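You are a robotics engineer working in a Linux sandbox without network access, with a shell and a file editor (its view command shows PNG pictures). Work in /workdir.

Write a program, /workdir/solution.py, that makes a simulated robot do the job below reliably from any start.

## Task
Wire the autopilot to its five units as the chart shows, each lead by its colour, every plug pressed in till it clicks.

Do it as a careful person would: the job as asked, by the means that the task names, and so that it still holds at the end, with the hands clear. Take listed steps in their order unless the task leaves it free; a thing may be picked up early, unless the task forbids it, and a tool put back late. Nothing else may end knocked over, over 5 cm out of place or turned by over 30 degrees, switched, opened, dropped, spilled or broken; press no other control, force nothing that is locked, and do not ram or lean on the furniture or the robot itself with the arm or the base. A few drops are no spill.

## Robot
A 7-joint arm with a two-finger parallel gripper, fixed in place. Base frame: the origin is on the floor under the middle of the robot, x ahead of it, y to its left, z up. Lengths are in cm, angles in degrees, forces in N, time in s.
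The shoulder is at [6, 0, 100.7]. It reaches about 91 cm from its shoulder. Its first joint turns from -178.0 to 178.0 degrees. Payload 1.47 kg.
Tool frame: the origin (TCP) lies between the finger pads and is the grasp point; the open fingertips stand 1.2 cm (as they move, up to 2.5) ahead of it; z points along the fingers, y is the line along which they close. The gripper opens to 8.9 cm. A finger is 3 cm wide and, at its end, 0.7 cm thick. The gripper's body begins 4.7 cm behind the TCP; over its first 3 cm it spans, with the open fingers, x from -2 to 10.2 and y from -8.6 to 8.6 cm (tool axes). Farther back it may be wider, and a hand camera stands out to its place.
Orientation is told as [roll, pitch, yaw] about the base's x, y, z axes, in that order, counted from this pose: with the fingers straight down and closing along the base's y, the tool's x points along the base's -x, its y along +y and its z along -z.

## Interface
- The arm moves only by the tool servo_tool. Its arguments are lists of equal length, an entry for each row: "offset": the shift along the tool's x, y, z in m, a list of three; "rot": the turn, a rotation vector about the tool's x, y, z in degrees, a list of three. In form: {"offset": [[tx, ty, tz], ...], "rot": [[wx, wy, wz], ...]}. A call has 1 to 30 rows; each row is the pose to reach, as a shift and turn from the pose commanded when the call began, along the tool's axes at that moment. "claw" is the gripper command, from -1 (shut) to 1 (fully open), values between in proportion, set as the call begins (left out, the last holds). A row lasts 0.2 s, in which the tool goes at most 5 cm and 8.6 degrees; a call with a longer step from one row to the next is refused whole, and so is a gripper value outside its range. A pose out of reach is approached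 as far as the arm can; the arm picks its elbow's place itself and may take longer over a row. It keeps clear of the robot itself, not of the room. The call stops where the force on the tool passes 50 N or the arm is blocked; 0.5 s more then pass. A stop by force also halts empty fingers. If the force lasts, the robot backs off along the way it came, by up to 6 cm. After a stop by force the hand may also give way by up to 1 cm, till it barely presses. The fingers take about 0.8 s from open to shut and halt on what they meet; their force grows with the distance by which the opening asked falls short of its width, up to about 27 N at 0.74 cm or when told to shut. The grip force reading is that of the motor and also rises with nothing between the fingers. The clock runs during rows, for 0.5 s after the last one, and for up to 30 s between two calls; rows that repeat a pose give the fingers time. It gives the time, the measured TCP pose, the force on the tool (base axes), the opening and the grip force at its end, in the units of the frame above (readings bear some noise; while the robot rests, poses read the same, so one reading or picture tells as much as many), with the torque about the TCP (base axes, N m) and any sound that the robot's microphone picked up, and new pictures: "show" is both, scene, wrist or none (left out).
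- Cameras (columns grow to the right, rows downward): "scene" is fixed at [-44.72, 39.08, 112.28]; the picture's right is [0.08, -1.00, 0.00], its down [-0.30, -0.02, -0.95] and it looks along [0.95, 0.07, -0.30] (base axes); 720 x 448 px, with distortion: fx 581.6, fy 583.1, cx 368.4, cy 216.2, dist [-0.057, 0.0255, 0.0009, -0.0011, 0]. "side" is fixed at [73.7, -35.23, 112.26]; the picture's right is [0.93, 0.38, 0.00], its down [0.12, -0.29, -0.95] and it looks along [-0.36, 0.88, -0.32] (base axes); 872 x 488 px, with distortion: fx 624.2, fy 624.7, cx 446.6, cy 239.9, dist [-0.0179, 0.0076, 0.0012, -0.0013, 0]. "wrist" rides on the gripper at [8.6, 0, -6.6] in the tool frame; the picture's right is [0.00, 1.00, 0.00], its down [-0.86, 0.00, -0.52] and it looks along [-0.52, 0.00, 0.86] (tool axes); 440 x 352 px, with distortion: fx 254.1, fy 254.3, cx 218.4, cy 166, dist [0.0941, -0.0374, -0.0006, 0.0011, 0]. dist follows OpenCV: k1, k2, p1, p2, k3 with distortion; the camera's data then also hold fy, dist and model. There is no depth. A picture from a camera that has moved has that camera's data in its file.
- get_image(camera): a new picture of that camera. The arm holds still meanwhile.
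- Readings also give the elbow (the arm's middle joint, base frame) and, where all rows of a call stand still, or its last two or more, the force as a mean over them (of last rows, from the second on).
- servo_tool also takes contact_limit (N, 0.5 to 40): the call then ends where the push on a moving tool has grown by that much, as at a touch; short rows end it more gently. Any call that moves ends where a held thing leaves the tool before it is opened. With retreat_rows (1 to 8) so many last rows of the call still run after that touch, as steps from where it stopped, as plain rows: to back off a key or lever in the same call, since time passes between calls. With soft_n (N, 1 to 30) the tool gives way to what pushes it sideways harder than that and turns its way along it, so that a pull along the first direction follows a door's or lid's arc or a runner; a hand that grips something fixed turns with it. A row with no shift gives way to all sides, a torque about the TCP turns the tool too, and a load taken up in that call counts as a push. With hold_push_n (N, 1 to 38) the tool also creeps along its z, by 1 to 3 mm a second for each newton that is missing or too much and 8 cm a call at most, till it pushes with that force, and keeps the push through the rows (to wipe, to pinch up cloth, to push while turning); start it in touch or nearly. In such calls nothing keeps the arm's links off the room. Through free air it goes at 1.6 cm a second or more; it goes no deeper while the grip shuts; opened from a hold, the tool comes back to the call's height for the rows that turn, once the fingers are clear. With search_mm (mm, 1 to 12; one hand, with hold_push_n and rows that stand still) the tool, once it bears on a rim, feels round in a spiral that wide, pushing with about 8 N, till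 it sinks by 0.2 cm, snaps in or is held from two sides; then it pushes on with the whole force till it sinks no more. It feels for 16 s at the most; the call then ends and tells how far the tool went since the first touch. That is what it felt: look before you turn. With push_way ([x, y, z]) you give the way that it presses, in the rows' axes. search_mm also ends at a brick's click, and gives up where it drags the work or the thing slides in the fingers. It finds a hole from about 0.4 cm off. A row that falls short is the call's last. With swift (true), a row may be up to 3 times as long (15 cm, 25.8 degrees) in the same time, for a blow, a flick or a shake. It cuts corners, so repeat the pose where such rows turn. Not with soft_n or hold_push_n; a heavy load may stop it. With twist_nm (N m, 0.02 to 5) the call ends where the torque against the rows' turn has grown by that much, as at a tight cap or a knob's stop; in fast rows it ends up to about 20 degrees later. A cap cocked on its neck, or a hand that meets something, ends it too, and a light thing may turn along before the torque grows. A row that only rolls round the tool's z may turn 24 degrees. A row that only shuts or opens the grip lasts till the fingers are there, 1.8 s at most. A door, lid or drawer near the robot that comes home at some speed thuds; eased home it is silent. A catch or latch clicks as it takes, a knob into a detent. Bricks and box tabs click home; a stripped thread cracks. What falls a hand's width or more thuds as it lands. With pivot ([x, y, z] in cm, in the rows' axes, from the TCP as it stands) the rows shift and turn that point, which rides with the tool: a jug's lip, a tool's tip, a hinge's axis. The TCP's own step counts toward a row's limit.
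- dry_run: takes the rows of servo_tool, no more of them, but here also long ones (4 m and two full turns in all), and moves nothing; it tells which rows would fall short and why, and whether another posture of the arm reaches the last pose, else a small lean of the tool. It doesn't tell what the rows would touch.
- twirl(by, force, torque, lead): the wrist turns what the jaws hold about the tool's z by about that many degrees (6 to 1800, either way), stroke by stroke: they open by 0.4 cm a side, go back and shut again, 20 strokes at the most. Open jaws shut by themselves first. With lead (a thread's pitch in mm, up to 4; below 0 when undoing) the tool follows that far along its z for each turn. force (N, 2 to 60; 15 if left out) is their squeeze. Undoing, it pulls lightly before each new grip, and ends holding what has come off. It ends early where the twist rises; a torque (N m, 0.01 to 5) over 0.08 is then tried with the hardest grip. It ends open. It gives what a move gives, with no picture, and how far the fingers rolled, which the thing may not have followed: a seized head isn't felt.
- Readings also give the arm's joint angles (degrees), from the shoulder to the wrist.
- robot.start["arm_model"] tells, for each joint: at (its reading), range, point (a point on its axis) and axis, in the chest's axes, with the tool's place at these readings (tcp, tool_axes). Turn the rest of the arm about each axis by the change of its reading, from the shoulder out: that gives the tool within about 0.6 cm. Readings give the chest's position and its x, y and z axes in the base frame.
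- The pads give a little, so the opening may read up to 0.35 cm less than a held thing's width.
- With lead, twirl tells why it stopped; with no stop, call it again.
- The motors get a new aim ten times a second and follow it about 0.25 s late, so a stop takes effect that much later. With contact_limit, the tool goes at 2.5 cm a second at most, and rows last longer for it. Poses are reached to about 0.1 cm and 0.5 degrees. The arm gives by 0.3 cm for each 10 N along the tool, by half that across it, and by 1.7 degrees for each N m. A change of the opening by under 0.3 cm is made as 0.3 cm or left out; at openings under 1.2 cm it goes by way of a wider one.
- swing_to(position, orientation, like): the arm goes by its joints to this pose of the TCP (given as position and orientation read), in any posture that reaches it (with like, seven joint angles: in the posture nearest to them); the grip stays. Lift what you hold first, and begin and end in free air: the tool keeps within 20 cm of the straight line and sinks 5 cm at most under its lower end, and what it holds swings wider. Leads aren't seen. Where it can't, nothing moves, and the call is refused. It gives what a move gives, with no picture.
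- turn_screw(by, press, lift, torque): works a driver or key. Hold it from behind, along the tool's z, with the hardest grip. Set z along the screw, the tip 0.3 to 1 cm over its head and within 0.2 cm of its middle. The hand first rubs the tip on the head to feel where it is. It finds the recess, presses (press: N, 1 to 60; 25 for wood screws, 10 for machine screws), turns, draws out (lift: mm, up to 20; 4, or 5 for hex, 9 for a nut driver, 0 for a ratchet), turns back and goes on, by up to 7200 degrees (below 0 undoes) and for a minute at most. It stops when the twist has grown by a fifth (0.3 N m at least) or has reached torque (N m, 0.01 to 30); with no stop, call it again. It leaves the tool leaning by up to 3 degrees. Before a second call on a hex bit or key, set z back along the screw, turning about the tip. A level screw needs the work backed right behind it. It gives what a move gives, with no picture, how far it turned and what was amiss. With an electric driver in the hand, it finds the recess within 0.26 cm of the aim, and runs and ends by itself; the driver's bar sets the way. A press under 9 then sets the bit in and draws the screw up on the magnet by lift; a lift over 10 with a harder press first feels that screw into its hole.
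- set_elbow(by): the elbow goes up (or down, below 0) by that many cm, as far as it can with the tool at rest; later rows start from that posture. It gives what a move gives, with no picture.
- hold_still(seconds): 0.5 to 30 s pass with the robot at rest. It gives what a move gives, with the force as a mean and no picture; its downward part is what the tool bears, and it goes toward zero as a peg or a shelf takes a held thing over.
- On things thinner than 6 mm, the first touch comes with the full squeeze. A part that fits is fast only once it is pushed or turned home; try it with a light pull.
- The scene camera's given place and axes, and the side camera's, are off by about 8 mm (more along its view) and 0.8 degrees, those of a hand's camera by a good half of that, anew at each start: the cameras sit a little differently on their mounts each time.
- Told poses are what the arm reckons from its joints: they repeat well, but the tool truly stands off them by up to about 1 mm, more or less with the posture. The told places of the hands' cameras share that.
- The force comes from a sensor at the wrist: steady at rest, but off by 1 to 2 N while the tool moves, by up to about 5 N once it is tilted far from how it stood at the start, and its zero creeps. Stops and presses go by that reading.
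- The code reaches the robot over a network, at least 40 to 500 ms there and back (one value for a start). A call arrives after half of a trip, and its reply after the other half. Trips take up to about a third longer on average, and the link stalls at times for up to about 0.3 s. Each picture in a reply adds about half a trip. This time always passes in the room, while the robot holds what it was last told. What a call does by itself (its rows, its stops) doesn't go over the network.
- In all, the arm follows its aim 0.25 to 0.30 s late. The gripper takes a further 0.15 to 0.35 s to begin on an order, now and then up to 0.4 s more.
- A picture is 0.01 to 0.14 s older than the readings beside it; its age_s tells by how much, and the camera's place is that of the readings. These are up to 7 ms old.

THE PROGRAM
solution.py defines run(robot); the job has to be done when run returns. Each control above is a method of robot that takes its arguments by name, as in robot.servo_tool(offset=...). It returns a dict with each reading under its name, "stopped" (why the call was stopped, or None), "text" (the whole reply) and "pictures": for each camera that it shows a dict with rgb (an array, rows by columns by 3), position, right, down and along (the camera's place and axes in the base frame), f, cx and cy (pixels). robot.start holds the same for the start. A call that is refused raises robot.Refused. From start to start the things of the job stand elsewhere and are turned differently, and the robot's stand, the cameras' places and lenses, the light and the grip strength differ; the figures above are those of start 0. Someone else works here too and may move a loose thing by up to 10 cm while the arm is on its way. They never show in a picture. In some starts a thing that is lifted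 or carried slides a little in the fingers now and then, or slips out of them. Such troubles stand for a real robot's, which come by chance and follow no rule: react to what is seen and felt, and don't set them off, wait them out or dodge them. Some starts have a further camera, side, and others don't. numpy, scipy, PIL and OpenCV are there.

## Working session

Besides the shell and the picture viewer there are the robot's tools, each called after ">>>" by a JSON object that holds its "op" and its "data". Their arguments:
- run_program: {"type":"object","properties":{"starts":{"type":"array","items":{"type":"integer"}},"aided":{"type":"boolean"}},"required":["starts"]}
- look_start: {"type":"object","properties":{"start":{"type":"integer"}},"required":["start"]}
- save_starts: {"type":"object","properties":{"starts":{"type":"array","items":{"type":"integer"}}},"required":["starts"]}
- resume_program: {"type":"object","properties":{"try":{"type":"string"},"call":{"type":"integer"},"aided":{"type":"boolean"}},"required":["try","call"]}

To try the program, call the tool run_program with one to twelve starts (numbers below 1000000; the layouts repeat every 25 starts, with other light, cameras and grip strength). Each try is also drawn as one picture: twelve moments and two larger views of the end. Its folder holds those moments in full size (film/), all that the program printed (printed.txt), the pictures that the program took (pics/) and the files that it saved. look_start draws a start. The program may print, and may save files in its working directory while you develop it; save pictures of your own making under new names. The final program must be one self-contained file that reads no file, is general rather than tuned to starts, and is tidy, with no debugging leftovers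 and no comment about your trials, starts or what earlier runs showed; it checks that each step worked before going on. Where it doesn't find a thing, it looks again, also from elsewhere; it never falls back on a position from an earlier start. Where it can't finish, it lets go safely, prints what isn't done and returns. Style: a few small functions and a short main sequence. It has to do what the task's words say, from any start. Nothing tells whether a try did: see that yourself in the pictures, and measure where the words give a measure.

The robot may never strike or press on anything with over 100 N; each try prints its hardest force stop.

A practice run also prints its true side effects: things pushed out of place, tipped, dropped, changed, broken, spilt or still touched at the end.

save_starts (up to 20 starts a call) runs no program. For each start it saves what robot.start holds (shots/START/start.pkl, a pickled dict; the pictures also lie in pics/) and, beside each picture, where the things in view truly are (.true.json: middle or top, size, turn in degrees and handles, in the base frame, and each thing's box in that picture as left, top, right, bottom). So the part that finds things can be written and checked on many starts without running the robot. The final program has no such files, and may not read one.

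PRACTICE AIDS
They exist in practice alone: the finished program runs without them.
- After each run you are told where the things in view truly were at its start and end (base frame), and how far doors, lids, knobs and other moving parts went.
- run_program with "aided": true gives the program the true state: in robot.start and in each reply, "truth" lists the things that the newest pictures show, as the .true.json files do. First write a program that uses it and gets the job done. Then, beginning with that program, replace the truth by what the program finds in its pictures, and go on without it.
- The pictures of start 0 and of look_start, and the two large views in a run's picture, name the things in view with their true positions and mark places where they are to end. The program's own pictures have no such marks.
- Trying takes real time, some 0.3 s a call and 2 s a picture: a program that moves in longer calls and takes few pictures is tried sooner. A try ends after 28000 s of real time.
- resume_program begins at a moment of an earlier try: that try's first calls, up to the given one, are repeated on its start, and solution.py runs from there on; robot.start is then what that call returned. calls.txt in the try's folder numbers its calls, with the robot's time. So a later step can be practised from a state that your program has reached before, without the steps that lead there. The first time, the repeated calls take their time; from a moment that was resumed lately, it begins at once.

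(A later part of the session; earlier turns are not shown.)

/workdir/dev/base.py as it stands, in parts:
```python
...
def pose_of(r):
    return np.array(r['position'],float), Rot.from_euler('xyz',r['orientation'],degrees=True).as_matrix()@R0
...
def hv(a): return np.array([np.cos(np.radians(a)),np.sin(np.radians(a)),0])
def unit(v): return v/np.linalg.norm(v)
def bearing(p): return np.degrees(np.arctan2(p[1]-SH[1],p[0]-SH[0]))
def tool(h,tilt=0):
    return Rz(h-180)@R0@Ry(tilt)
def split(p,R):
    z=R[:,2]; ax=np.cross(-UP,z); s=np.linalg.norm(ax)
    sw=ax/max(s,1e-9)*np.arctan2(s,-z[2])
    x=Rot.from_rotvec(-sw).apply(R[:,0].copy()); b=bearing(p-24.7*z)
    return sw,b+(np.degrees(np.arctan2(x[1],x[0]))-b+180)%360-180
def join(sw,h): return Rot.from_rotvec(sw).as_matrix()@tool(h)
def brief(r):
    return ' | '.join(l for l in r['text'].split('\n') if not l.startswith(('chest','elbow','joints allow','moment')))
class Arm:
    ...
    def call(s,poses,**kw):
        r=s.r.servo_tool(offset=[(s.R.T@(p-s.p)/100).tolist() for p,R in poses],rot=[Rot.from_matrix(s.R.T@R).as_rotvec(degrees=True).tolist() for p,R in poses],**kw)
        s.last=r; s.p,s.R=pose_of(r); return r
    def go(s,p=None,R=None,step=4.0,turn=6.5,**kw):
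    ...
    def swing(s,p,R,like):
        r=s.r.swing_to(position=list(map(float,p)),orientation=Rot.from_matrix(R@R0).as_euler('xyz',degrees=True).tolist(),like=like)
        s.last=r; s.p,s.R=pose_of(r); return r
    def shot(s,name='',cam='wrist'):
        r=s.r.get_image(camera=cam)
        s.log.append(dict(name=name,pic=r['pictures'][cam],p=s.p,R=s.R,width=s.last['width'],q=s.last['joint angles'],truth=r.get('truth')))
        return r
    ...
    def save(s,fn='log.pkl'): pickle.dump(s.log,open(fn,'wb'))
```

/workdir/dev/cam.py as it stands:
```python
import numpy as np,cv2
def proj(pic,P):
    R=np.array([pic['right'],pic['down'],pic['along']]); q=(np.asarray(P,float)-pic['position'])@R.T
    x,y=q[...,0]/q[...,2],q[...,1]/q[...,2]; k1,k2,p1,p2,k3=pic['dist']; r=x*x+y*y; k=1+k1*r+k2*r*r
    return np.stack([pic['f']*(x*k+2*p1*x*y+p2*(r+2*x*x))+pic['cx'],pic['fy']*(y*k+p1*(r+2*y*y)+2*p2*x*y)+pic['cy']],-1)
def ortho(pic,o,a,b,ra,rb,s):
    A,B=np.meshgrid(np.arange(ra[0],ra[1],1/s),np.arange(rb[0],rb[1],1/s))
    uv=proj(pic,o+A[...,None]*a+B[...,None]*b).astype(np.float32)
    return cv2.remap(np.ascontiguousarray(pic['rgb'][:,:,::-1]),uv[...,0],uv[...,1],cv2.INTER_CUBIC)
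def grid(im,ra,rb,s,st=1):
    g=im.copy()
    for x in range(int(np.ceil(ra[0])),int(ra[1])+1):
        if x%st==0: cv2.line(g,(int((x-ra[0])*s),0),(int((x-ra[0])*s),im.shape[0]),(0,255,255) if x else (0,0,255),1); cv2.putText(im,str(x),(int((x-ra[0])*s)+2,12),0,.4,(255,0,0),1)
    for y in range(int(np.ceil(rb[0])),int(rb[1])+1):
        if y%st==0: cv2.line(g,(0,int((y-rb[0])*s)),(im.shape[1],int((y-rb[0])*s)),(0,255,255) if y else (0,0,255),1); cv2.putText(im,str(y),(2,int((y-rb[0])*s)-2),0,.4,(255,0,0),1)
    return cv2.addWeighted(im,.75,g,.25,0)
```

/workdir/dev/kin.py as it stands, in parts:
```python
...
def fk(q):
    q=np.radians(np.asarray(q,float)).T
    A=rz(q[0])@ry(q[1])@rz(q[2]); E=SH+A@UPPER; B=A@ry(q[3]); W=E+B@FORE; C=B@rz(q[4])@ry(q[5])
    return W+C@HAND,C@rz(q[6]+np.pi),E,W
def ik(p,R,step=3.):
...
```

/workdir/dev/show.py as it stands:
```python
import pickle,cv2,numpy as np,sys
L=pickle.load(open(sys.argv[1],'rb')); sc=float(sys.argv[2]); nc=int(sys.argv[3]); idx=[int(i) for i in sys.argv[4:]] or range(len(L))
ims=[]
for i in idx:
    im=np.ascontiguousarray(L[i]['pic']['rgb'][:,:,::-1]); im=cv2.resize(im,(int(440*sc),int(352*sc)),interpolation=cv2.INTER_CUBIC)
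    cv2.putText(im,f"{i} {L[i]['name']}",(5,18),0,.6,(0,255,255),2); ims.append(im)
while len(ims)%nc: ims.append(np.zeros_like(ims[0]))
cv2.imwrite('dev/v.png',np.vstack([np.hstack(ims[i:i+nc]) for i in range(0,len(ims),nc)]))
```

>>> {"op": "run_program", "data": {"starts": [7], "aided": true}}

```text
start 7: the program ran to its end; ended at 19 s after 10 calls; force stops 0; side effects: none; picture: runs/006_start7/film.png
truly, at the start (base frame, cm): red lead middle [16.3, 44.9, 73.3]; red plug middle [22.5, 38.4, 73.6], turned -123.0 degrees; red plug middle [24.9, 42.1, 73.6], turned -123.0 degrees; blue lead middle [20.3, 56.1, 73.3]; blue plug middle [26.8, 49.9, 73.6], turned -119.0 degrees; blue plug middle [28.9, 53.7, 73.6], turned -119.0 degrees; yellow lead middle [33.6, 64.1, 73.3]; yellow plug middle [35.3, 55.0, 73.6], turned -155.0 degrees; yellow plug middle [39.3, 56.9, 73.6], turned -155.0 degrees; green lead middle [73.2, 3.1, 73.3]; green plug middle [66.4, 9.2, 73.6], turned 35.0 degrees; green plug middle [70.0, 11.7, 73.6], turned 35.0 degrees; white lead middle [64.7, -1.0, 73.3]; white plug middle [57.0, 4.0, 73.6], turned 43.0 degrees; white plug middle [60.2, 7.0, 73.6], turned 43.0 degrees
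truly, at the end (base frame, cm): red lead middle [16.3, 44.9, 73.3]; red plug middle [22.5, 38.4, 73.6], turned -123.0 degrees; red plug middle [24.9, 42.1, 73.6], turned -123.0 degrees; blue lead middle [20.3, 56.1, 73.3]; blue plug middle [26.8, 49.9, 73.6], turned -119.0 degrees; blue plug middle [28.9, 53.7, 73.6], turned -119.0 degrees; yellow lead middle [33.6, 64.1, 73.3]; yellow plug middle [35.3, 55.0, 73.6], turned -155.0 degrees; yellow plug middle [39.3, 56.9, 73.6], turned -155.0 degrees; green lead middle [73.2, 3.1, 73.3]; green plug middle [66.4, 9.2, 73.6], turned 35.0 degrees; green plug middle [70.0, 11.7, 73.6], turned 35.0 degrees; white lead middle [64.7, -1.0, 73.3]; white plug middle [57.0, 4.0, 73.6], turned 43.0 degrees; white plug middle [60.2, 7.0, 73.6], turned 43.0 degrees; wiring chart middle [64.2, 41.4, 87.5], turned -57.0 degrees
[ 40.58  34.58 107.2 ] 3.6 [-0.3  0.   0.3  0.   0.   0.   0.1] [0.01 0.02 0.02] []
[ 39.69  34.88 106.35] 1.1 [-0.9 -0.2  0.8  0.3  0.3 -0.4 -0.1] [-0.05  0.02  0.06] []
[ 38.64  38.9  103.18] 1.3 [-3.9  0.2  3.9 -0.2  0.3  0.3 -0.1] [-0.03  0.03 -0.04] []
[44.91 36.97 99.1 ] 1.6 [ 14.    0.1 -13.9  -0.1  -0.1   0.2   0.1] [-0.01 -0.02 -0.02] []
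[41.47 41.3  87.71] 1.9 [ 0.9 -0.1 -1.   0.1 -0.2 -0.2  0.3] [-0.04  0.    0.02] []
[23.77 46.74 86.16] 1.8 [-0.5 -0.1  0.8 -0.2 -0.8  0.5  1.3] [-0.07  0.    0.04] []
[23.77 46.74 86.16] 4.9 [-2.2  0.3  2.5 -0.4 -1.8  0.9  1.8] [-0.01 -0.05 -0.02] []
[23.76, 46.71, 86.14] ['stopped', 'text', 'clock', 'position', 'orientation', 'wrist_force', 'mean force', 'moment', 'width', 'finger_force', 'joint angles', 'elbow', 'chest position', 'chest axes', 'truth', 'pictures']
['stopped', 'text', 'taken', 'truth', 'pictures']
would fall short: row 2 (row 2: joint 7 at its end (1 is at the shoulder); short by 46.3 cm and 0.0 degrees; no clear posture reaches the last pose from here) ['stopped', 'text', 'would fall short', 'truth', 'pictures']
```

```bash
cd /workdir; cat >> dev/cam.py <<'E'
from scipy.spatial.transform import Rotation as Rot
def fixed(pic,x):
    pic=dict(pic); A=np.array([pic['right'],pic['down'],pic['along']]).T; x=np.array(x,float)
    pic['position']=pic['position']+A@x[:3]; B=A@Rot.from_rotvec(x[3:6],degrees=True).as_matrix()
    pic['right'],pic['down'],pic['along']=B.T; return pic
HE={0:[-0.42,-0.07,-0.57,0.33,-0.35,-0.12],7:[-0.62,0.41,-0.56,-0.1,-0.13,-0.07],11:[-0.45,0.26,-0.35,0.17,-0.14,0.18],10:[0.04,0.19,-0.95,0.08,0.14,-0.49]}
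E
cat > dev/e5.py <<'E'
np.set_printoptions(precision=2,suppress=True,linewidth=200)
def run(robot):
    a=Arm(robot)
    def to(p,R):
        Q=ik(p,R); q0=np.array(a.last['joint angles']); Q=Q[fk(Q)[2][:,2]>100]
        q=Q[np.argmin((((Q-q0)*[1,1,1,1,.5,.5,.3])**2).sum(1)+.3*Q[:,2]**2)]; a.swing(p,R,q.tolist())
    def look(t,d,h,tilt,name):
        R=tool(h,tilt); cam=t-R@np.array([-.517,0,.856])*d; p=cam-R@np.array([8.6,0,-6.6]); to(p,R); robot.hold_still(seconds=.5); a.shot(name)
    a.swing(*fk([45,-10,0,115,0,60,0])[:2],[45,-10,0,115,0,60,0])
    for n,c,yaw in (('red',(22.5,38.4),-123),('blue',(26.8,49.9),-119),('yellow',(35.3,55.0),-155),('white',(57.0,4.0),43)):
        to(np.array([*c,92.]),tool(bearing(c),20))
        look(np.array([*c,73.6]),13.5,bearing(c),35,n)
        if n=='yellow': look(np.array([*c,73.6]),13.5,yaw+90,-12,n)
        if n=='blue': look(np.array([*c,73.6]),13.5,yaw+90,-12,n)
        a.go(a.p+UP*10)
    for tilt in (0,55,35,-20):
        R=tool(-45,tilt); to(np.array([42,13,85.]),R); a.go(a.p*[1,1,0]+UP*77,claw=-.6)
        r=a.go(a.p-UP*3,step=.15,contact_limit=3); r=robot.hold_still(seconds=.5); print(tilt,brief(r)); a.p,a.R=pose_of(r); a.go(a.p+UP*8)
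    a.save()
E
cat dev/base.py dev/kin.py dev/e5.py > solution.py
```

```text
(no output)
```

>>> {"op": "run_program", "data": {"starts": [7], "aided": true}}

```text
start 7: the program ran to its end; ended at 83 s after 47 calls; force stops 0; side effects: none; picture: runs/007_start7/film.png
truly, at the start (base frame, cm): red lead middle [16.3, 44.9, 73.3]; red plug middle [22.5, 38.4, 73.6], turned -123.0 degrees; red plug middle [24.9, 42.1, 73.6], turned -123.0 degrees; blue lead middle [20.3, 56.1, 73.3]; blue plug middle [26.8, 49.9, 73.6], turned -119.0 degrees; blue plug middle [28.9, 53.7, 73.6], turned -119.0 degrees; yellow lead middle [33.6, 64.1, 73.3]; yellow plug middle [35.3, 55.0, 73.6], turned -155.0 degrees; yellow plug middle [39.3, 56.9, 73.6], turned -155.0 degrees; green lead middle [73.2, 3.1, 73.3]; green plug middle [66.4, 9.2, 73.6], turned 35.0 degrees; green plug middle [70.0, 11.7, 73.6], turned 35.0 degrees; white lead middle [64.7, -1.0, 73.3]; white plug middle [57.0, 4.0, 73.6], turned 43.0 degrees; white plug middle [60.2, 7.0, 73.6], turned 43.0 degrees
truly, at the end (base frame, cm): red lead middle [16.3, 44.9, 73.3]; red plug middle [22.5, 38.4, 73.6], turned -123.0 degrees; red plug middle [24.9, 42.1, 73.6], turned -123.0 degrees; blue lead middle [20.3, 56.1, 73.3]; blue plug middle [26.8, 49.9, 73.6], turned -119.0 degrees; blue plug middle [28.9, 53.7, 73.6], turned -119.0 degrees; yellow lead middle [33.6, 64.1, 73.3]; yellow plug middle [35.3, 55.0, 73.6], turned -155.0 degrees; yellow plug middle [39.3, 56.9, 73.6], turned -155.0 degrees; green lead middle [73.2, 3.1, 73.3]; green plug middle [66.4, 9.2, 73.6], turned 35.0 degrees; green plug middle [70.0, 11.7, 73.6], turned 35.0 degrees; white lead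 middle [64.7, -1.0, 73.3]; white plug middle [57.0, 4.0, 73.6], turned 43.0 degrees; white plug middle [60.2, 7.0, 73.6], turned 43.0 degrees; wiring chart middle [64.2, 41.4, 87.5], turned -57.0 degrees
!! clock: 52.9 | position: [42.02, 13.05, 75.52] | orientation: [0.3, 0.0, 135.0] | wrist_force: [0.0, 0.1, 0.4] | width: 1.8 | finger_force: 0.2 | joint angles: [30.3, 10.1, -9.7, 146.9, 4.0, 23.5, 62.1] | stopped in row 12: the force on the tool changed by as much as was asked; the commanded pose now lies on the row's line, as far along as the tool got
0 clock: 54.2 | position: [42.02, 13.06, 75.52] | orientation: [0.3, 0.0, 135.0] | wrist_force: [-0.2, 0.2, 0.4] | mean force: [0.04, 0.16, 0.32] | width: 1.8 | finger_force: 0.1 | joint angles: [30.3, 10.1, -9.7, 146.9, 4.0, 23.5, 62.0]
!! clock: 62.4 | position: [42.05, 13.02, 75.68] | orientation: [0.2, 54.8, 135.1] | wrist_force: [0.1, 0.2, 0.4] | width: 1.8 | finger_force: 0.2 | joint angles: [78.6, 24.0, -34.0, 144.2, -71.0, 44.6, 156.7] | stopped in row 11: the force on the tool changed by as much as was asked; the commanded pose now lies on the row's line, as far along as the tool got
55 clock: 63.7 | position: [42.05, 13.01, 75.68] | orientation: [0.2, 54.8, 135.1] | wrist_force: [0.4, 0.3, 0.2] | mean force: [0.37, 0.25, 0.22] | width: 1.8 | finger_force: 0.0 | joint angles: [78.6, 24.0, -34.0, 144.2, -71.0, 44.6, 156.7]
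!! clock: 70.4 | position: [42.04, 13.02, 75.9] | orientation: [-0.1, 34.9, 135.0] | wrist_force: [0.2, 0.2, 0.5] | width: 1.8 | finger_force: 0.1 | joint angles: [75.7, 15.0, -44.0, 148.1, -62.4, 27.0, 136.4] | stopped in row 10: the force on the tool changed by as much as was asked; the commanded pose now lies on the row's line, as far along as the tool got
35 clock: 71.7 | position: [42.05, 13.01, 75.9] | orientation: [-0.1, 34.9, 134.9] | wrist_force: [0.2, 0.4, 0.2] | mean force: [0.14, 0.3, 0.17] | width: 1.8 | finger_force: 0.1 | joint angles: [75.7, 15.0, -44.0, 148.1, -62.5, 27.0, 136.4]
!! clock: 80.0 | position: [42.07, 13.02, 75.88] | orientation: [0.0, -19.9, 135.0] | wrist_force: [0.1, 0.0, 0.6] | width: 1.8 | finger_force: 0.0 | joint angles: [43.8, 17.6, -30.8, 135.8, 36.8, 46.5, 28.6] | stopped in row 10: the force on the tool changed by as much as was asked; the commanded pose now lies on the row's line, as far along as the tool got
-20 clock: 81.3 | position: [42.07, 13.02, 75.88] | orientation: [0.0, -19.9, 135.0] | wrist_force: [0.1, 0.2, 0.4] | mean force: [0.23, 0.16, 0.45] | width: 1.8 | finger_force: 0.0 | joint angles: [43.8, 17.6, -30.8, 135.8, 36.8, 46.5, 28.6]
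```

```bash
cd /workdir; python3 - <<'E'
import sys;sys.path.insert(0,'dev')
from cam import *
from base import *
L=pickle.load(open('runs/007_start7/log.pkl','rb'))
D={'red':((22.5,38.4),-123),'blue':((26.8,49.9),-119),'yellow':((35.3,55.0),-155),'white':((57.0,4.0),43)}
ims=[]
for l in L:
    c,yaw=D[l['name']]; pic=fixed(l['pic'],HE[7]); ra=(-4,3);rb=(-2,2);sc=80
    im=ortho(pic,np.array([*c,73.55]),hv(yaw+90),hv(yaw),ra,rb,sc)
    ims.append(grid((255*(im/255.)**.7).astype(np.uint8),ra,rb,sc)); q=pic['position']-np.array([*c,73.55]); print(l['name'],q@hv(yaw+90),q@hv(yaw),q[2])
cv2.imwrite('dev/v.png',np.vstack([np.hstack(ims[:3]),np.hstack(ims[3:])]))
E
```

```text
red -0.38398256239885853 1.3999714990879626 14.093426000000008
blue -0.4997634926170097 1.3940894986880317 14.12187800000001
blue 9.326746492800586 -0.5878239663613818 10.599250999999995
yellow 0.3471254482174764 1.5156645161607563 14.081193999999996
yellow 9.373299421802404 -0.5002676773474856 10.621237000000008
white 1.3678563802687151 -0.7131216957007862 14.07964299999999
```

View /workdir/dev/v.png

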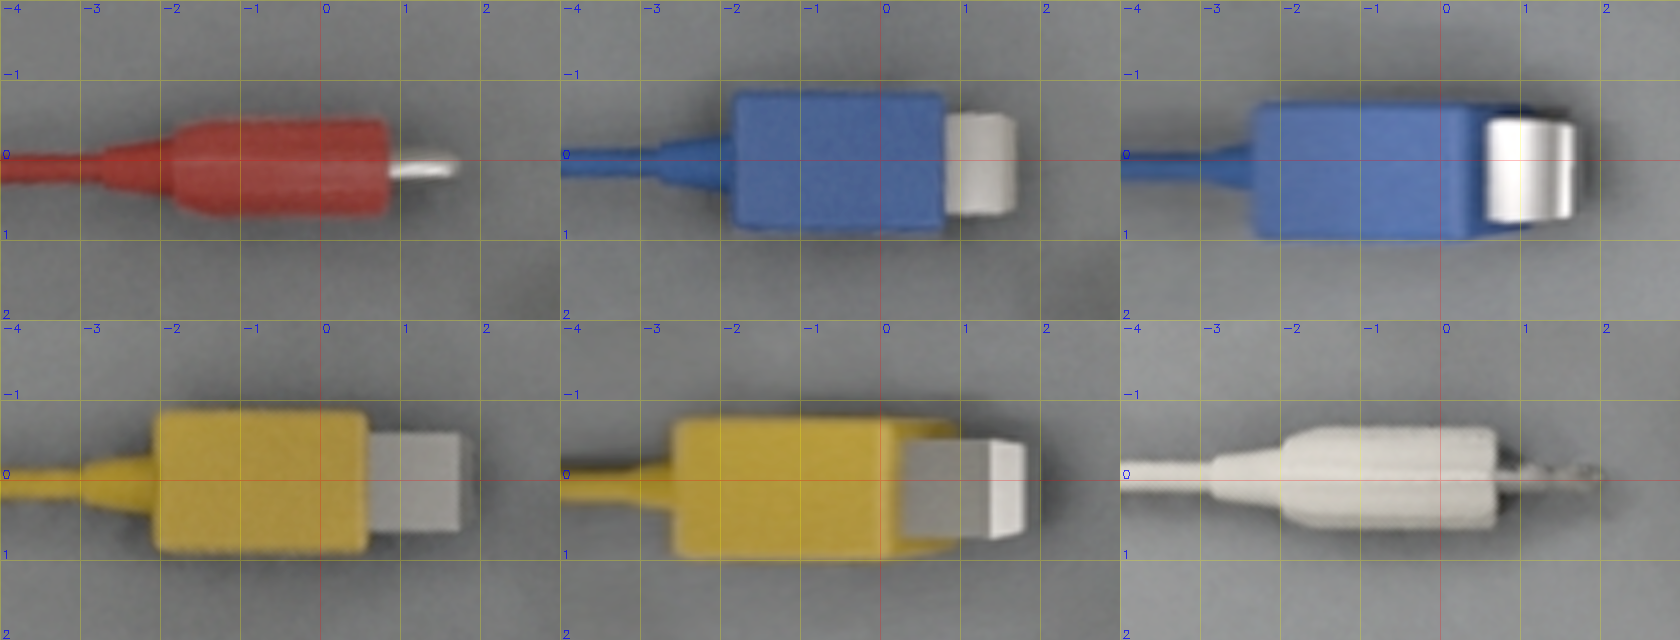

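```bash
cd /workdir; cat > dev/mov.py <<'E'
np.set_printoptions(precision=2,suppress=True,linewidth=200)
JW=np.array([.7,1.5,.7,1.5,.7,1,.5])
def strain(Q):
    p,R,E,W=fk(Q); over=lambda x:np.maximum(x,0)**2
    return (over(112-E[:,2])*.05+over(Q[:,3]-150)*.03+over(40-Q[:,3])*.02+over(20-abs(Q[:,5]))*.02+over(abs(Q[:,[0,2,4,6]])-130).sum(1)*.004
            +over(90-W[:,2])*.1+over(abs(Q[:,2])-60)*.001+over(-75-Q[:,5])*.02)
def plan(q0,poses):
    prev=np.array([q0],float); cost=np.zeros(1); back=[]
    for k,(p,R) in enumerate(poses):
        Q=ik(p,R)
        if not len(Q): return None
        d=(((Q[:,None]-prev[None])*JW)**2).sum(2)*.01+cost; j=d.argmin(1)
        cost=d.min(1)+strain(Q)*(1 if k==len(poses)-1 else .1); back.append((Q,j)); prev=Q
    i=cost.argmin(); out=[]
    for Q,j in back[::-1]: out.append(Q[i]); i=j[i]
    return np.array(out[::-1])
def between(p0,R0_,p1,R1,way=0):
    (w0,h0),(w1,h1)=split(p0,R0_),split(p1,R1); h1+=360*way
    n=max(1,int(np.ceil(max(np.linalg.norm(p1-p0)/2.5,np.hypot(np.degrees(np.linalg.norm(w1-w0)),h1-h0)/8))))
    return [(p0+(p1-p0)*f,join(w0+(w1-w0)*f,h0+(h1-h0)*f)) for f in np.arange(1,n+1)/n]
def follow(a,*goals,tol=1.0):
    poses=[]; cur=(a.p,a.R)
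    for g in goals: poses+=between(*cur,*g); cur=g
    q0=np.array(a.last['joint angles']); Q=plan(q0,poses); Q=np.vstack([q0,Q]); P=np.array([a.p]+[p for p,R in poses]); i=0
    print('  maxstep',abs(np.diff(Q,axis=0)).max(0).round(0),'end',Q[-1].round(0),strain(Q[-1:]))
    while i<len(Q)-1:
        j=i+1
        while j+1<len(Q):
            f=np.linspace(0,1,j+2-i)[:,None]
            if np.linalg.norm(fk(Q[i]+f*(Q[j+1]-Q[i]))[0]-P[i:j+2],axis=1).max()>tol: break
            j+=1
        r=a.swing(*poses[j-1],Q[j].tolist()); i=j
        if r['stopped']: print('!!',brief(r)); break
def settle(a,p=None,R=None,**kw):
    return a.call([(a.p if p is None else p,a.R if R is None else R)]*2,**kw)
def grip_pose(F,d,n,al,k,low=.08):
    c,s=np.cos(np.radians(al)),np.sin(np.radians(al)); z=-n*c+d*s; x=d*c+n*s; R=np.array([x,np.cross(z,x),z]).T
    return F-d*k-n*(.6-low)-R@np.array([-1.5,0,2.5]),R
PIN=dict(red=1.0,blue=.9,yellow=1.3,green=1.4,white=1.4)
SOCK=dict(blue=((-15,4.7,2.8),(-4.2,2.3,3.2)),yellow=((0,8.5,3.2),(0,2.3,3.2)),green=((15,4.7,3.2),(4.2,2.3,3.2)),red=((-15,-3.3,3),(-4.2,-2.3,3.2)),white=((15,-3.3,2.8),(4.2,-2.3,3.2)))
BOARD={0:(42.01,44.75,72.98),7:(45.49,27.16,72.95),11:(45.53,34.11,73.03),10:(34.81,30.64,73.02)}
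def claw(w): return w/8.87*2-1
def plugs(a,col):
    T=a.shot(col,'scene')['truth']+a.shot(col,'side')['truth']
    return list({tuple(t['centre']):t for t in T if t['name']==col+' plug'}.values())
E
cat > dev/e6.py <<'E'
def run(robot):
    a=Arm(robot); B=np.array(BOARD[7]); X,Y=hv(-45),hv(45)
    a.swing(*fk([45,-10,0,115,0,60,0])[:2],[45,-10,0,115,0,60,0])
    for col in ('blue','white','red'):
        t=min(plugs(a,col),key=lambda t:np.hypot(t['centre'][0]-6,t['centre'][1]))
        d=hv(t['yaw']+90); c=np.array(t['centre']); c[2]=B[2]+.6; F=c+d*(1.3-PIN[col]/2)
        p,R=grip_pose(F,d,UP,55,1.87)
        follow(a,(p+UP*14,R),(p+UP*3,R)); settle(a,p+UP*3,R,claw=claw(3)); a.go(p,R); settle(a,p,R); a.shot('pre')
        r=settle(a,claw=-1); r=settle(a); print(col,brief(r)); a.shot('grip')
        Fh,dh,nh=a.R.T@(F-a.p),a.R.T@d,a.R.T@UP
        a.go(a.p+UP*3); a.shot('lift')
        s=SOCK[col][0]; S=B+X*s[0]+Y*s[1]+UP*s[2]
        n=-Y if col=='blue' else -hv(45+(60 if col=='red' else -60))
        Ri=np.array([-UP,n,np.cross(-UP,n)]).T@np.array([dh,nh,np.cross(dh,nh)]); pi=S-Ri@Fh
        follow(a,(a.p+UP*6,a.R),(pi+UP*7,Ri)); a.shot('','scene'); a.shot('','side')
        a.go(pi+UP*(PIN[col]+.3),Ri); r=settle(a,pi+UP*(PIN[col]+.3),Ri); print(brief(r)); a.shot('hover')
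        r=settle(a,hold_push_n=25,search_mm=4,push_way=(-a.R.T@UP).tolist()); print(brief(r),a.p-pi); a.shot('in')
        r=settle(a,claw=claw(2.8)); a.go(a.p-a.R[:,2]*5); a.shot('off'); a.go(a.p+UP*12)
        print([(t['centre'],t['yaw'],t['tilt']) for t in plugs(a,col)],S)
    a.save()
E
cat dev/base.py dev/kin.py dev/mov.py dev/e6.py > solution.py
```

```text
(no output)
```

>>> {"op": "run_program", "data": {"starts": [7], "aided": true}}

```text
start 7: the program crashed; ended at 11 s after 7 calls; force stops 0; side effects: none; picture: runs/008_start7/film.png
truly, at the start (base frame, cm): red lead middle [16.3, 44.9, 73.3]; red plug middle [22.5, 38.4, 73.6], turned -123.0 degrees; red plug middle [24.9, 42.1, 73.6], turned -123.0 degrees; blue lead middle [20.3, 56.1, 73.3]; blue plug middle [26.8, 49.9, 73.6], turned -119.0 degrees; blue plug middle [28.9, 53.7, 73.6], turned -119.0 degrees; yellow lead middle [33.6, 64.1, 73.3]; yellow plug middle [35.3, 55.0, 73.6], turned -155.0 degrees; yellow plug middle [39.3, 56.9, 73.6], turned -155.0 degrees; green lead middle [73.2, 3.1, 73.3]; green plug middle [66.4, 9.2, 73.6], turned 35.0 degrees; green plug middle [70.0, 11.7, 73.6], turned 35.0 degrees; white lead middle [64.7, -1.0, 73.3]; white plug middle [57.0, 4.0, 73.6], turned 43.0 degrees; white plug middle [60.2, 7.0, 73.6], turned 43.0 degrees
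truly, at the end (base frame, cm): red lead middle [16.3, 44.9, 73.3]; red plug middle [22.5, 38.4, 73.6], turned -123.0 degrees; red plug middle [24.9, 42.1, 73.6], turned -123.0 degrees; blue lead middle [20.3, 56.1, 73.3]; blue plug middle [26.8, 49.9, 73.6], turned -119.0 degrees; blue plug middle [28.9, 53.7, 73.6], turned -119.0 degrees; yellow lead middle [33.6, 64.1, 73.3]; yellow plug middle [35.3, 55.0, 73.6], turned -155.0 degrees; yellow plug middle [39.3, 56.9, 73.6], turned -155.0 degrees; green lead middle [73.2, 3.1, 73.3]; green plug middle [66.4, 9.2, 73.6], turned 35.0 degrees; green plug middle [70.0, 11.7, 73.6], turned 35.0 degrees; white lead middle [64.7, -1.0, 73.3]; white plug middle [57.0, 4.0, 73.6], turned 43.0 degrees; white plug middle [60.2, 7.0, 73.6], turned 43.0 degrees; wiring chart middle [64.2, 41.4, 87.5], turned -57.0 degrees
  maxstep [23.  7. 18.  6.  9.  4. 15.] end [106.  51. -24.  89. -31.  73. 132.] [0.02]
Traceback (most recent call last):
  File "solution.py", line 128, in run
    follow(a,(p+UP*14,R),(p+UP*3,R)); settle(a,p+UP*3,R,claw=claw(3)); a.go(p,R); settle(a,p,R); a.shot('pre')
    ~~~~~~^^^^^^^^^^^^^^^^^^^^^^^^^^
  File "solution.py", line 107, in follow
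    r=a.swing(*poses[j-1],Q[j].tolist()); i=j
  File "solution.py", line 38, in swing
    r=s.r.swing_to(position=list(map(float,p)),orientation=Rot.from_matrix(R@R0).as_euler('xyz',degrees=True).tolist(),like=like)
Refused: it found no way there; nothing moved
```

```bash
cd /workdir; python3 - <<'E'
s=open('dev/mov.py').read()
s=s.replace("        r=a.swing(*poses[j-1],Q[j].tolist()); i=j\n","""        try: r=a.swing(*poses[j-1],Q[j].tolist())
        except a.r.Refused as e:
            print('  refused',P[i],P[j],Q[i].round(),Q[j].round()); r=a.go(*poses[j-1])
        i=j
""")
open('dev/mov.py','w').write(s)
E
cat dev/base.py dev/kin.py dev/mov.py dev/e6.py > solution.py
```

```text
(no output)
```

>>> {"op": "run_program", "data": {"starts": [7], "aided": true}}

```text
start 7: the program ran to its end; ended at 142 s after 111 calls; force stops 0; side effects: none; picture: runs/009_start7/film.png
truly, at the start (base frame, cm): red lead middle [16.3, 44.9, 73.3]; red plug middle [22.5, 38.4, 73.6], turned -123.0 degrees; red plug middle [24.9, 42.1, 73.6], turned -123.0 degrees; blue lead middle [20.3, 56.1, 73.3]; blue plug middle [26.8, 49.9, 73.6], turned -119.0 degrees; blue plug middle [28.9, 53.7, 73.6], turned -119.0 degrees; yellow lead middle [33.6, 64.1, 73.3]; yellow plug middle [35.3, 55.0, 73.6], turned -155.0 degrees; yellow plug middle [39.3, 56.9, 73.6], turned -155.0 degrees; green lead middle [73.2, 3.1, 73.3]; green plug middle [66.4, 9.2, 73.6], turned 35.0 degrees; green plug middle [70.0, 11.7, 73.6], turned 35.0 degrees; white lead middle [64.7, -1.0, 73.3]; white plug middle [57.0, 4.0, 73.6], turned 43.0 degrees; white plug middle [60.2, 7.0, 73.6], turned 43.0 degrees
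truly, at the end (base frame, cm): red lead middle [35.3, 40.3, 80.9]; red plug middle [32.6, 35.4, 76.8], turned -169.0 degrees; red plug middle [28.7, 41.7, 73.9], turned -134.0 degrees; blue lead middle [39.5, 39.7, 78.0]; blue plug middle [38.3, 41.1, 76.9], turned 135.0 degrees; blue plug middle [32.1, 47.0, 74.1], turned 118.0 degrees; yellow lead middle [33.6, 64.1, 73.3]; yellow plug middle [35.3, 55.0, 73.6], turned -155.0 degrees; yellow plug middle [39.3, 56.9, 73.6], turned -155.0 degrees; green lead middle [73.2, 3.1, 73.3]; green plug middle [66.4, 9.2, 73.6], turned 35.0 degrees; green plug middle [70.0, 11.7, 73.6], turned 35.0 degrees; white lead middle [58.0, 17.7, 80.9]; white plug middle [53.8, 14.2, 76.4], turned 71.0 degrees; white plug middle [59.4, 11.1, 73.9], turned 43.0 degrees; wiring chart middle [64.2, 41.4, 87.5], turned -57.0 degrees
, 0.36, 0.5] | width: 1.2 | finger_force: 28.8 | joint angles: [142.8, -82.3, -121.0, 54.5, -19.6, 102.6, -125.4]
  maxstep [ 8.  5.  9. 15. 10.  9.  6.] end [118. -45. -88. 140. -97.  61. -75.] [0.79]
clock: 85.8 | position: [51.69, 14.74, 80.58] | orientation: [0.0, -35.1, -15.1] | wrist_force: [0.3, 0.4, -0.4] | width: 1.2 | finger_force: 27.7 | joint angles: [125.7, -44.5, -100.2, 139.7, -105.0, 57.3, -67.8]
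clock: 90.2 | position: [51.75, 14.83, 78.7] | orientation: [-0.5, -39.2, -15.5] | wrist_force: [0.6, 0.2, 0.1] | mean force: [-1.02, -0.78, 8.73] | width: 1.2 | finger_force: 28.0 | joint angles: [130.7, -45.1, -104.9, 140.4, -112.3, 60.3, -60.4] | the tool went since the first touch: [-0.09, 0.08, -1.09] | heard: snap | stopped in row 2: it sank and bears again, or is held from two sides; the commanded pose is now the measured one [ 0.01  0.05 -0.1 ]
[([53.8, 14.2, 76.4], 71.0, 0), ([59.4, 11.1, 73.9], 43.0, 68)] [53.76 14.22 75.75]
  maxstep [20. 11. 18.  3.  9.  9. 12.] end [130.  42. -43. 116. -20.  65. 135.] [0.1]
  refused [25.1  35.81 90.47] [20.61 39.63 89.69] [151.  24. -70. 127. -28.  67.  96.] [145.  33. -60. 116. -20.  75. 126.]
  refused [20.61 39.63 89.69] [20.61 39.63 78.69] [145.  33. -60. 116. -20.  75. 126.] [130.  42. -43. 116. -20.  65. 135.]
red clock: 117.4 | position: [20.57, 39.64, 75.68] | orientation: [-0.4, 54.7, 146.6] | wrist_force: [0.8, -0.1, -0.1] | mean force: [0.72, -0.01, 0.03] | width: 1.2 | finger_force: 27.9 | joint angles: [111.4, 38.7, -22.2, 114.4, -32.9, 67.0, 146.4]
  maxstep [9. 7. 8. 6. 9. 7. 9.] end [123. -32. -86. 150.   2.  19. 108.] [0.66]
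  refused [20.56 39.67 78.67] [20.56 39.67 84.67] [112.  34. -23. 115. -34.  70. 145.] [130.  32. -43. 117. -26.  72. 135.]
clock: 130.7 | position: [33.12, 33.33, 80.33] | orientation: [0.3, -35.4, 104.8] | wrist_force: [0.0, 0.5, -0.1] | width: 1.2 | finger_force: 27.4 | joint angles: [139.4, -34.4, -103.6, 150.4, 4.2, 10.3, 101.1]
clock: 135.6 | position: [33.23, 33.38, 78.91] | orientation: [0.3, -39.5, 106.2] | wrist_force: [-0.5, 0.0, 0.5] | mean force: [-0.57, -0.53, 10.06] | width: 1.2 | finger_force: 27.9 | joint angles: [140.6, -41.0, -108.0, 149.9, 2.8, 8.3, 95.8] | the tool went since the first touch: [0.1, 0.0, -0.92] | heard: snap | stopped in row 2: it sank and bears again, or is held from two sides; the commanded pose is now the measured one [ 0.14  0.01 -0.13]
[([32.6, 35.4, 76.8], -169.0, 1), ([28.7, 41.7, 73.9], -134.0, 67)] [32.55 35.43 75.95]
```

```bash
cd /workdir; head -c 2600 runs/009_start7/printed.txt; python3 - <<'E'
import pickle
L=pickle.load(open('runs/009_start7/log.pkl','rb'));print([(i,l['name']) for i,l in enumerate(L)])
E
python3 dev/show.py runs/009_start7/log.pkl 1 4 2 3 4 7 8 9 6 11 16 19 21 23 28 31 33 35
```

```text
  maxstep [23.  7. 18.  6.  9.  4. 15.] end [106.  51. -24.  89. -31.  73. 132.] [0.02]
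  refused [27.49 48.24 92.61] [24.87 50.97 89.69] [108.  27. -29. 100. -33.  74. 111.] [114.  41. -34.  89. -29.  80. 123.]
blue clock: 21.2 | position: [24.87, 51.04, 75.69] | orientation: [-0.2, 55.0, 151.0] | wrist_force: [0.3, 0.1, 1.5] | mean force: [0.32, 0.14, 1.48] | width: 1.68 | finger_force: 28.0 | joint angles: [105.7, 54.3, -23.9, 87.5, -30.5, 71.3, 133.5]
  maxstep [5. 3. 5. 3. 3. 3. 9.] end [  98.    9.  -54.  144.  -54.   -8. -123.] [2.84]
  refused [24.78 51.01 78.65] [24.78 51.01 84.65] [106.  51. -24.  88. -31.  74. 132.] [117.  49. -39.  90. -22.  75. 123.]
  refused [24.78 51.01 84.65] [29.49 46.49 85.12] [117.  49. -39.  90. -22.  75. 123.] [133.  35. -61. 122. -15.  38.  18.]
clock: 39.4 | position: [36.69, 39.56, 80.01] | orientation: [-0.4, -35.0, 45.0] | wrist_force: [0.2, 0.1, 0.2] | width: 1.72 | finger_force: 28.0 | joint angles: [101.3, 29.3, -58.4, 143.0, -49.8, -24.9, -117.2]
clock: 45.6 | position: [36.65, 39.49, 78.92] | orientation: [0.4, -38.5, 44.8] | wrist_force: [-0.4, 0.3, 2.3] | mean force: [-1.38, -1.97, 9.54] | width: 1.72 | finger_force: 28.4 | joint angles: [104.4, 37.5, -60.6, 145.2, -40.8, -35.0, -119.9] | the tool went since the first touch: [-0.03, -0.09, -0.61] | heard: snap | stopped in row 2: it sank and bears again, or is held from two sides; the commanded pose is now the measured one [-0.09 -0.04  0.08]
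!! clock: 51.1 | position: [34.51, 37.35, 89.71] | orientation: [0.4, -38.6, 44.8] | wrist_force: [0.3, 0.5, -0.2] | width: 2.81 | finger_force: 0.0 | joint angles: [175.3, 8.2, -132.4, 150.5, -60.3, -7.5, -117.9] | out of reach, approached as far as the arm can: row 2 (row 2: joint 1 at its end (1 is at the shoulder); short by 1.0 cm and 0.0 degrees)
[([38.3, 41.1, 76.9], 135.0, 1), ([32.1, 47.0, 74.1], 118.0, 69)] [38.21 41.09 75.75]
  maxstep [61. 26. 58. 16. 22. 15. 13.] end [ 143.  -77. -125.   56.  -14.  103. -126.] [7.86]
white clock: 73.6 | position: [58.68, 2.22, 75.65] | orientation: [-0.2, 54.8, -47.1] | wrist_force: [0.3, 0.5, 0.5] | mean force: [0.34, 0.36, 0.5] | width: 1.2 | finger_force: 28.8 | joint angles: [142.8, -82.3, -121.0, 54.5, -19.6, 102.6, -125.4]
  maxstep [ 8.  5.  9. 15. 10.  9.  6.] end [118. -45. -88. 140. -97.  61. -75.] [0.79]
clock: 85.8 | position: [51.69, 14.74, 80.58] | orientation: [0.0, -35.1, -15.1] | wrist_force: [0.3, 0.4, -0.4] | width: 1.2 | finger_force: 27.7 | joint angles: [125.7, -44.5, -100.2, 139.7, -105.0, 57.3, -67.8]
clock: 90.2 | position: [51.75, 14.83, 78.7] |[(0, 'blue'), (1, 'blue'), (2, 'pre'), (3, 'grip'), (4, 'lift'), (5, ''), (6, ''), (7, 'hover'), (8, 'in'), (9, 'off'), (10, 'blue'), (11, 'blue'), (12, 'white'), (13, 'white'), (14, 'pre'), (15, 'grip'), (16, 'lift'), (17, ''), (18, ''), (19, 'hover'), (20, 'in'), (21, 'off'), (22, 'white'), (23, 'white'), (24, 'red'), (25, 'red'), (26, 'pre'), (27, 'grip'), (28, 'lift'), (29, ''), (30, ''), (31, 'hover'), (32, 'in'), (33, 'off'), (34, 'red'), (35, 'red')]
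```

View /workdir/dev/v.png

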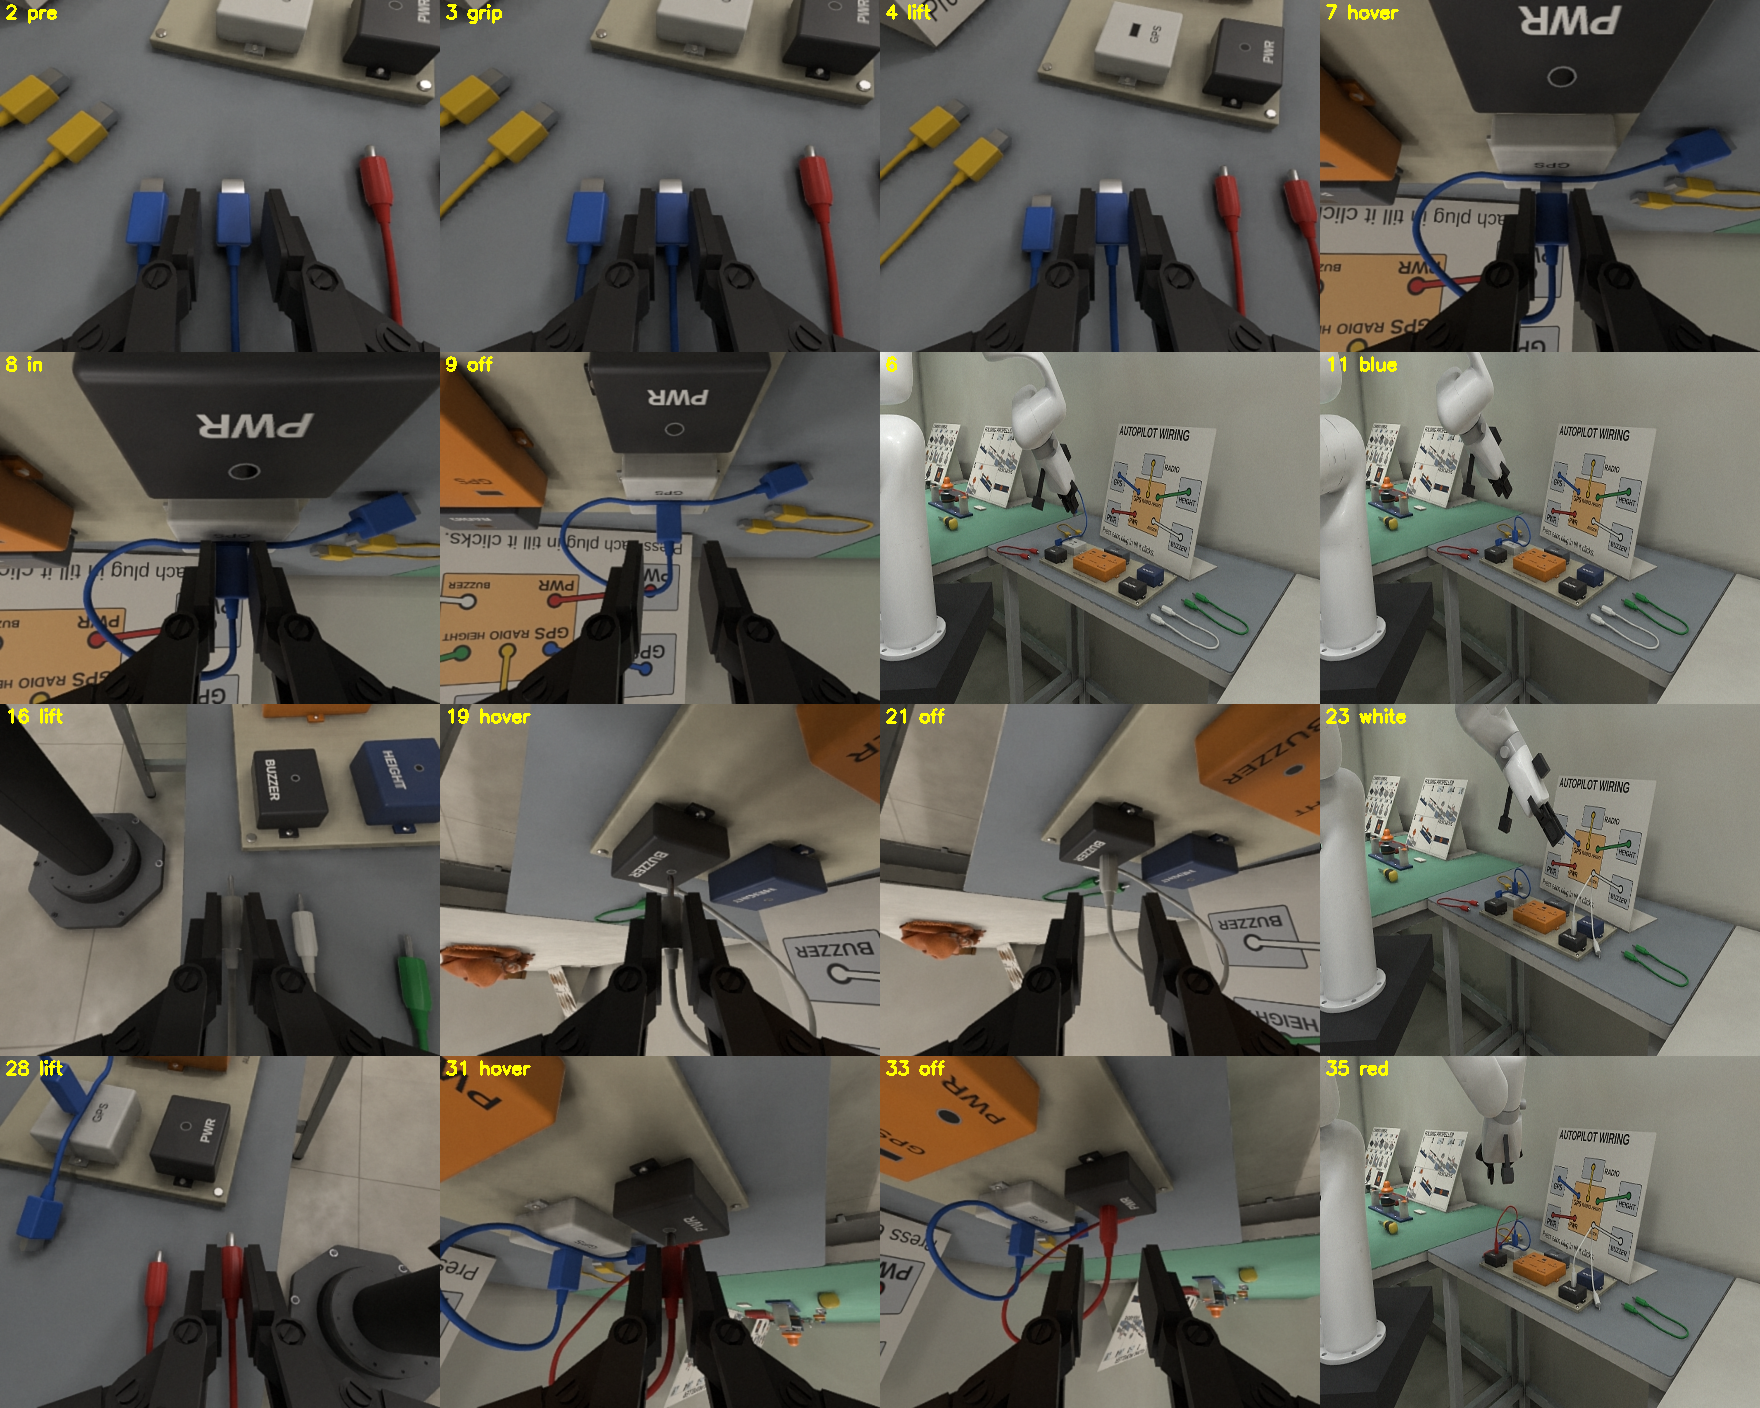

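```bash
cd /workdir; python3 - <<'E'
import sys;sys.path.insert(0,'dev')
from cam import *
from base import *
ims=[]
for s,c in ((3,'side'),(5,'side'),(2,'scene'),(13,'scene')):
    pic=pickle.load(open(f'shots/{s}/start.pkl','rb'))['pictures'][c]
    ra=(-30,30);rb=(-30,30)
    ims.append(grid(ortho(pic,np.array([0,0,74.]),hv(-90),hv(180),ra,rb,7),ra,rb,7,5))
cv2.imwrite('dev/v.png',np.hstack(ims))
E
```

```text
(no output)
```

View /workdir/dev/v.png

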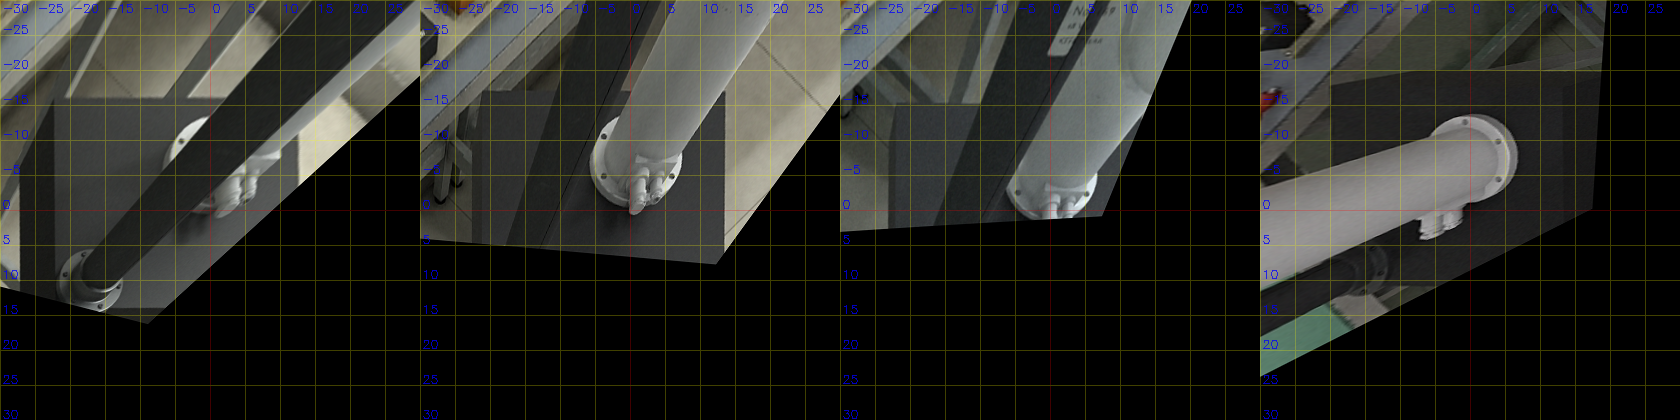

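```bash
cd /workdir; python3 - <<'E'
s=open('dev/mov.py').read()
s=s.replace("""    return (over(112""","""    r=np.radians(Q); U=SH[:2]+29.3*np.sin(r[:,1:2])*np.c_[np.cos(r[:,0]),np.sin(r[:,0])]
    m=np.min([np.linalg.norm(P-[-10,17],axis=1) for P in (U,E[:,:2],(E+W)[:,:2]/2,W[:,:2])],0)
    return (over(16-m)*1.+over(112""")
open('dev/mov.py','w').write(s)
E
cat > dev/e7.py <<'E'
def run(robot):
    a=Arm(robot); B=np.array(BOARD[7]); X,Y=hv(-45),hv(45)
    settle(a,claw=1)
    def look(t,cam,name):
        al=unit(t-cam); best=None
        for h in range(-180,180,20):
          for tilt in (0,15,30):
            R=tool(h,tilt); p=cam-R@np.array([8.6,0,-6.6]); v=R.T@al
            zc=v@[-.517,0,.856]; u,w=v[1]/zc,v@[-.856,0,-.517]/zc
            if abs(u)>.3 or not -.35<w<.1: continue
            Q=ik(p,R,6)
            if len(Q):
                c=strain(Q).min()+abs(split(p,R)[1]-bearing(p))*.02+(u*u+(w+.12)**2)*10
                if best is None or c<best[0]: best=(c,p,R)
        follow(a,best[1:],tol=3); robot.hold_still(seconds=.5); a.shot(name)
    a.go(a.p+UP*6)
    for n,T in (('L',B-X*17+Y*2+UP*4),('R',B+X*17-Y*2+UP*4)):
        for dx,dy in ((0,0),(13,3),(0,-14),(-13,3),(0,10)):
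            look(T,T+X*dx+Y*dy+UP*27,n)
    look(B+Y*18+UP*12,B-Y*8+UP*42,'chart')
    c=robot.start['pictures'].get('side') or a.shot('','side')['pictures']['side']
    z=c['down']; x=-c['along']; R=Rot.from_matrix(np.array([x,np.cross(z,x),z]).T).as_matrix()
    follow(a,(np.array([50,-10,105.]),tool(0,0)),(c['position']+c['along']*35+c['down']*6,R),tol=3)
    for w in (8.87,3,1.2):
        settle(a,claw=claw(w)); robot.hold_still(seconds=1); a.shot('g','side')
    a.save()
E
cat dev/base.py dev/kin.py dev/mov.py dev/e7.py > solution.py
```

```text
(no output)
```

>>> {"op": "resume_program", "data": {"try": "009_start7", "call": 109, "aided": true}}

```text
refused: call: 1 to 105 in that try
```

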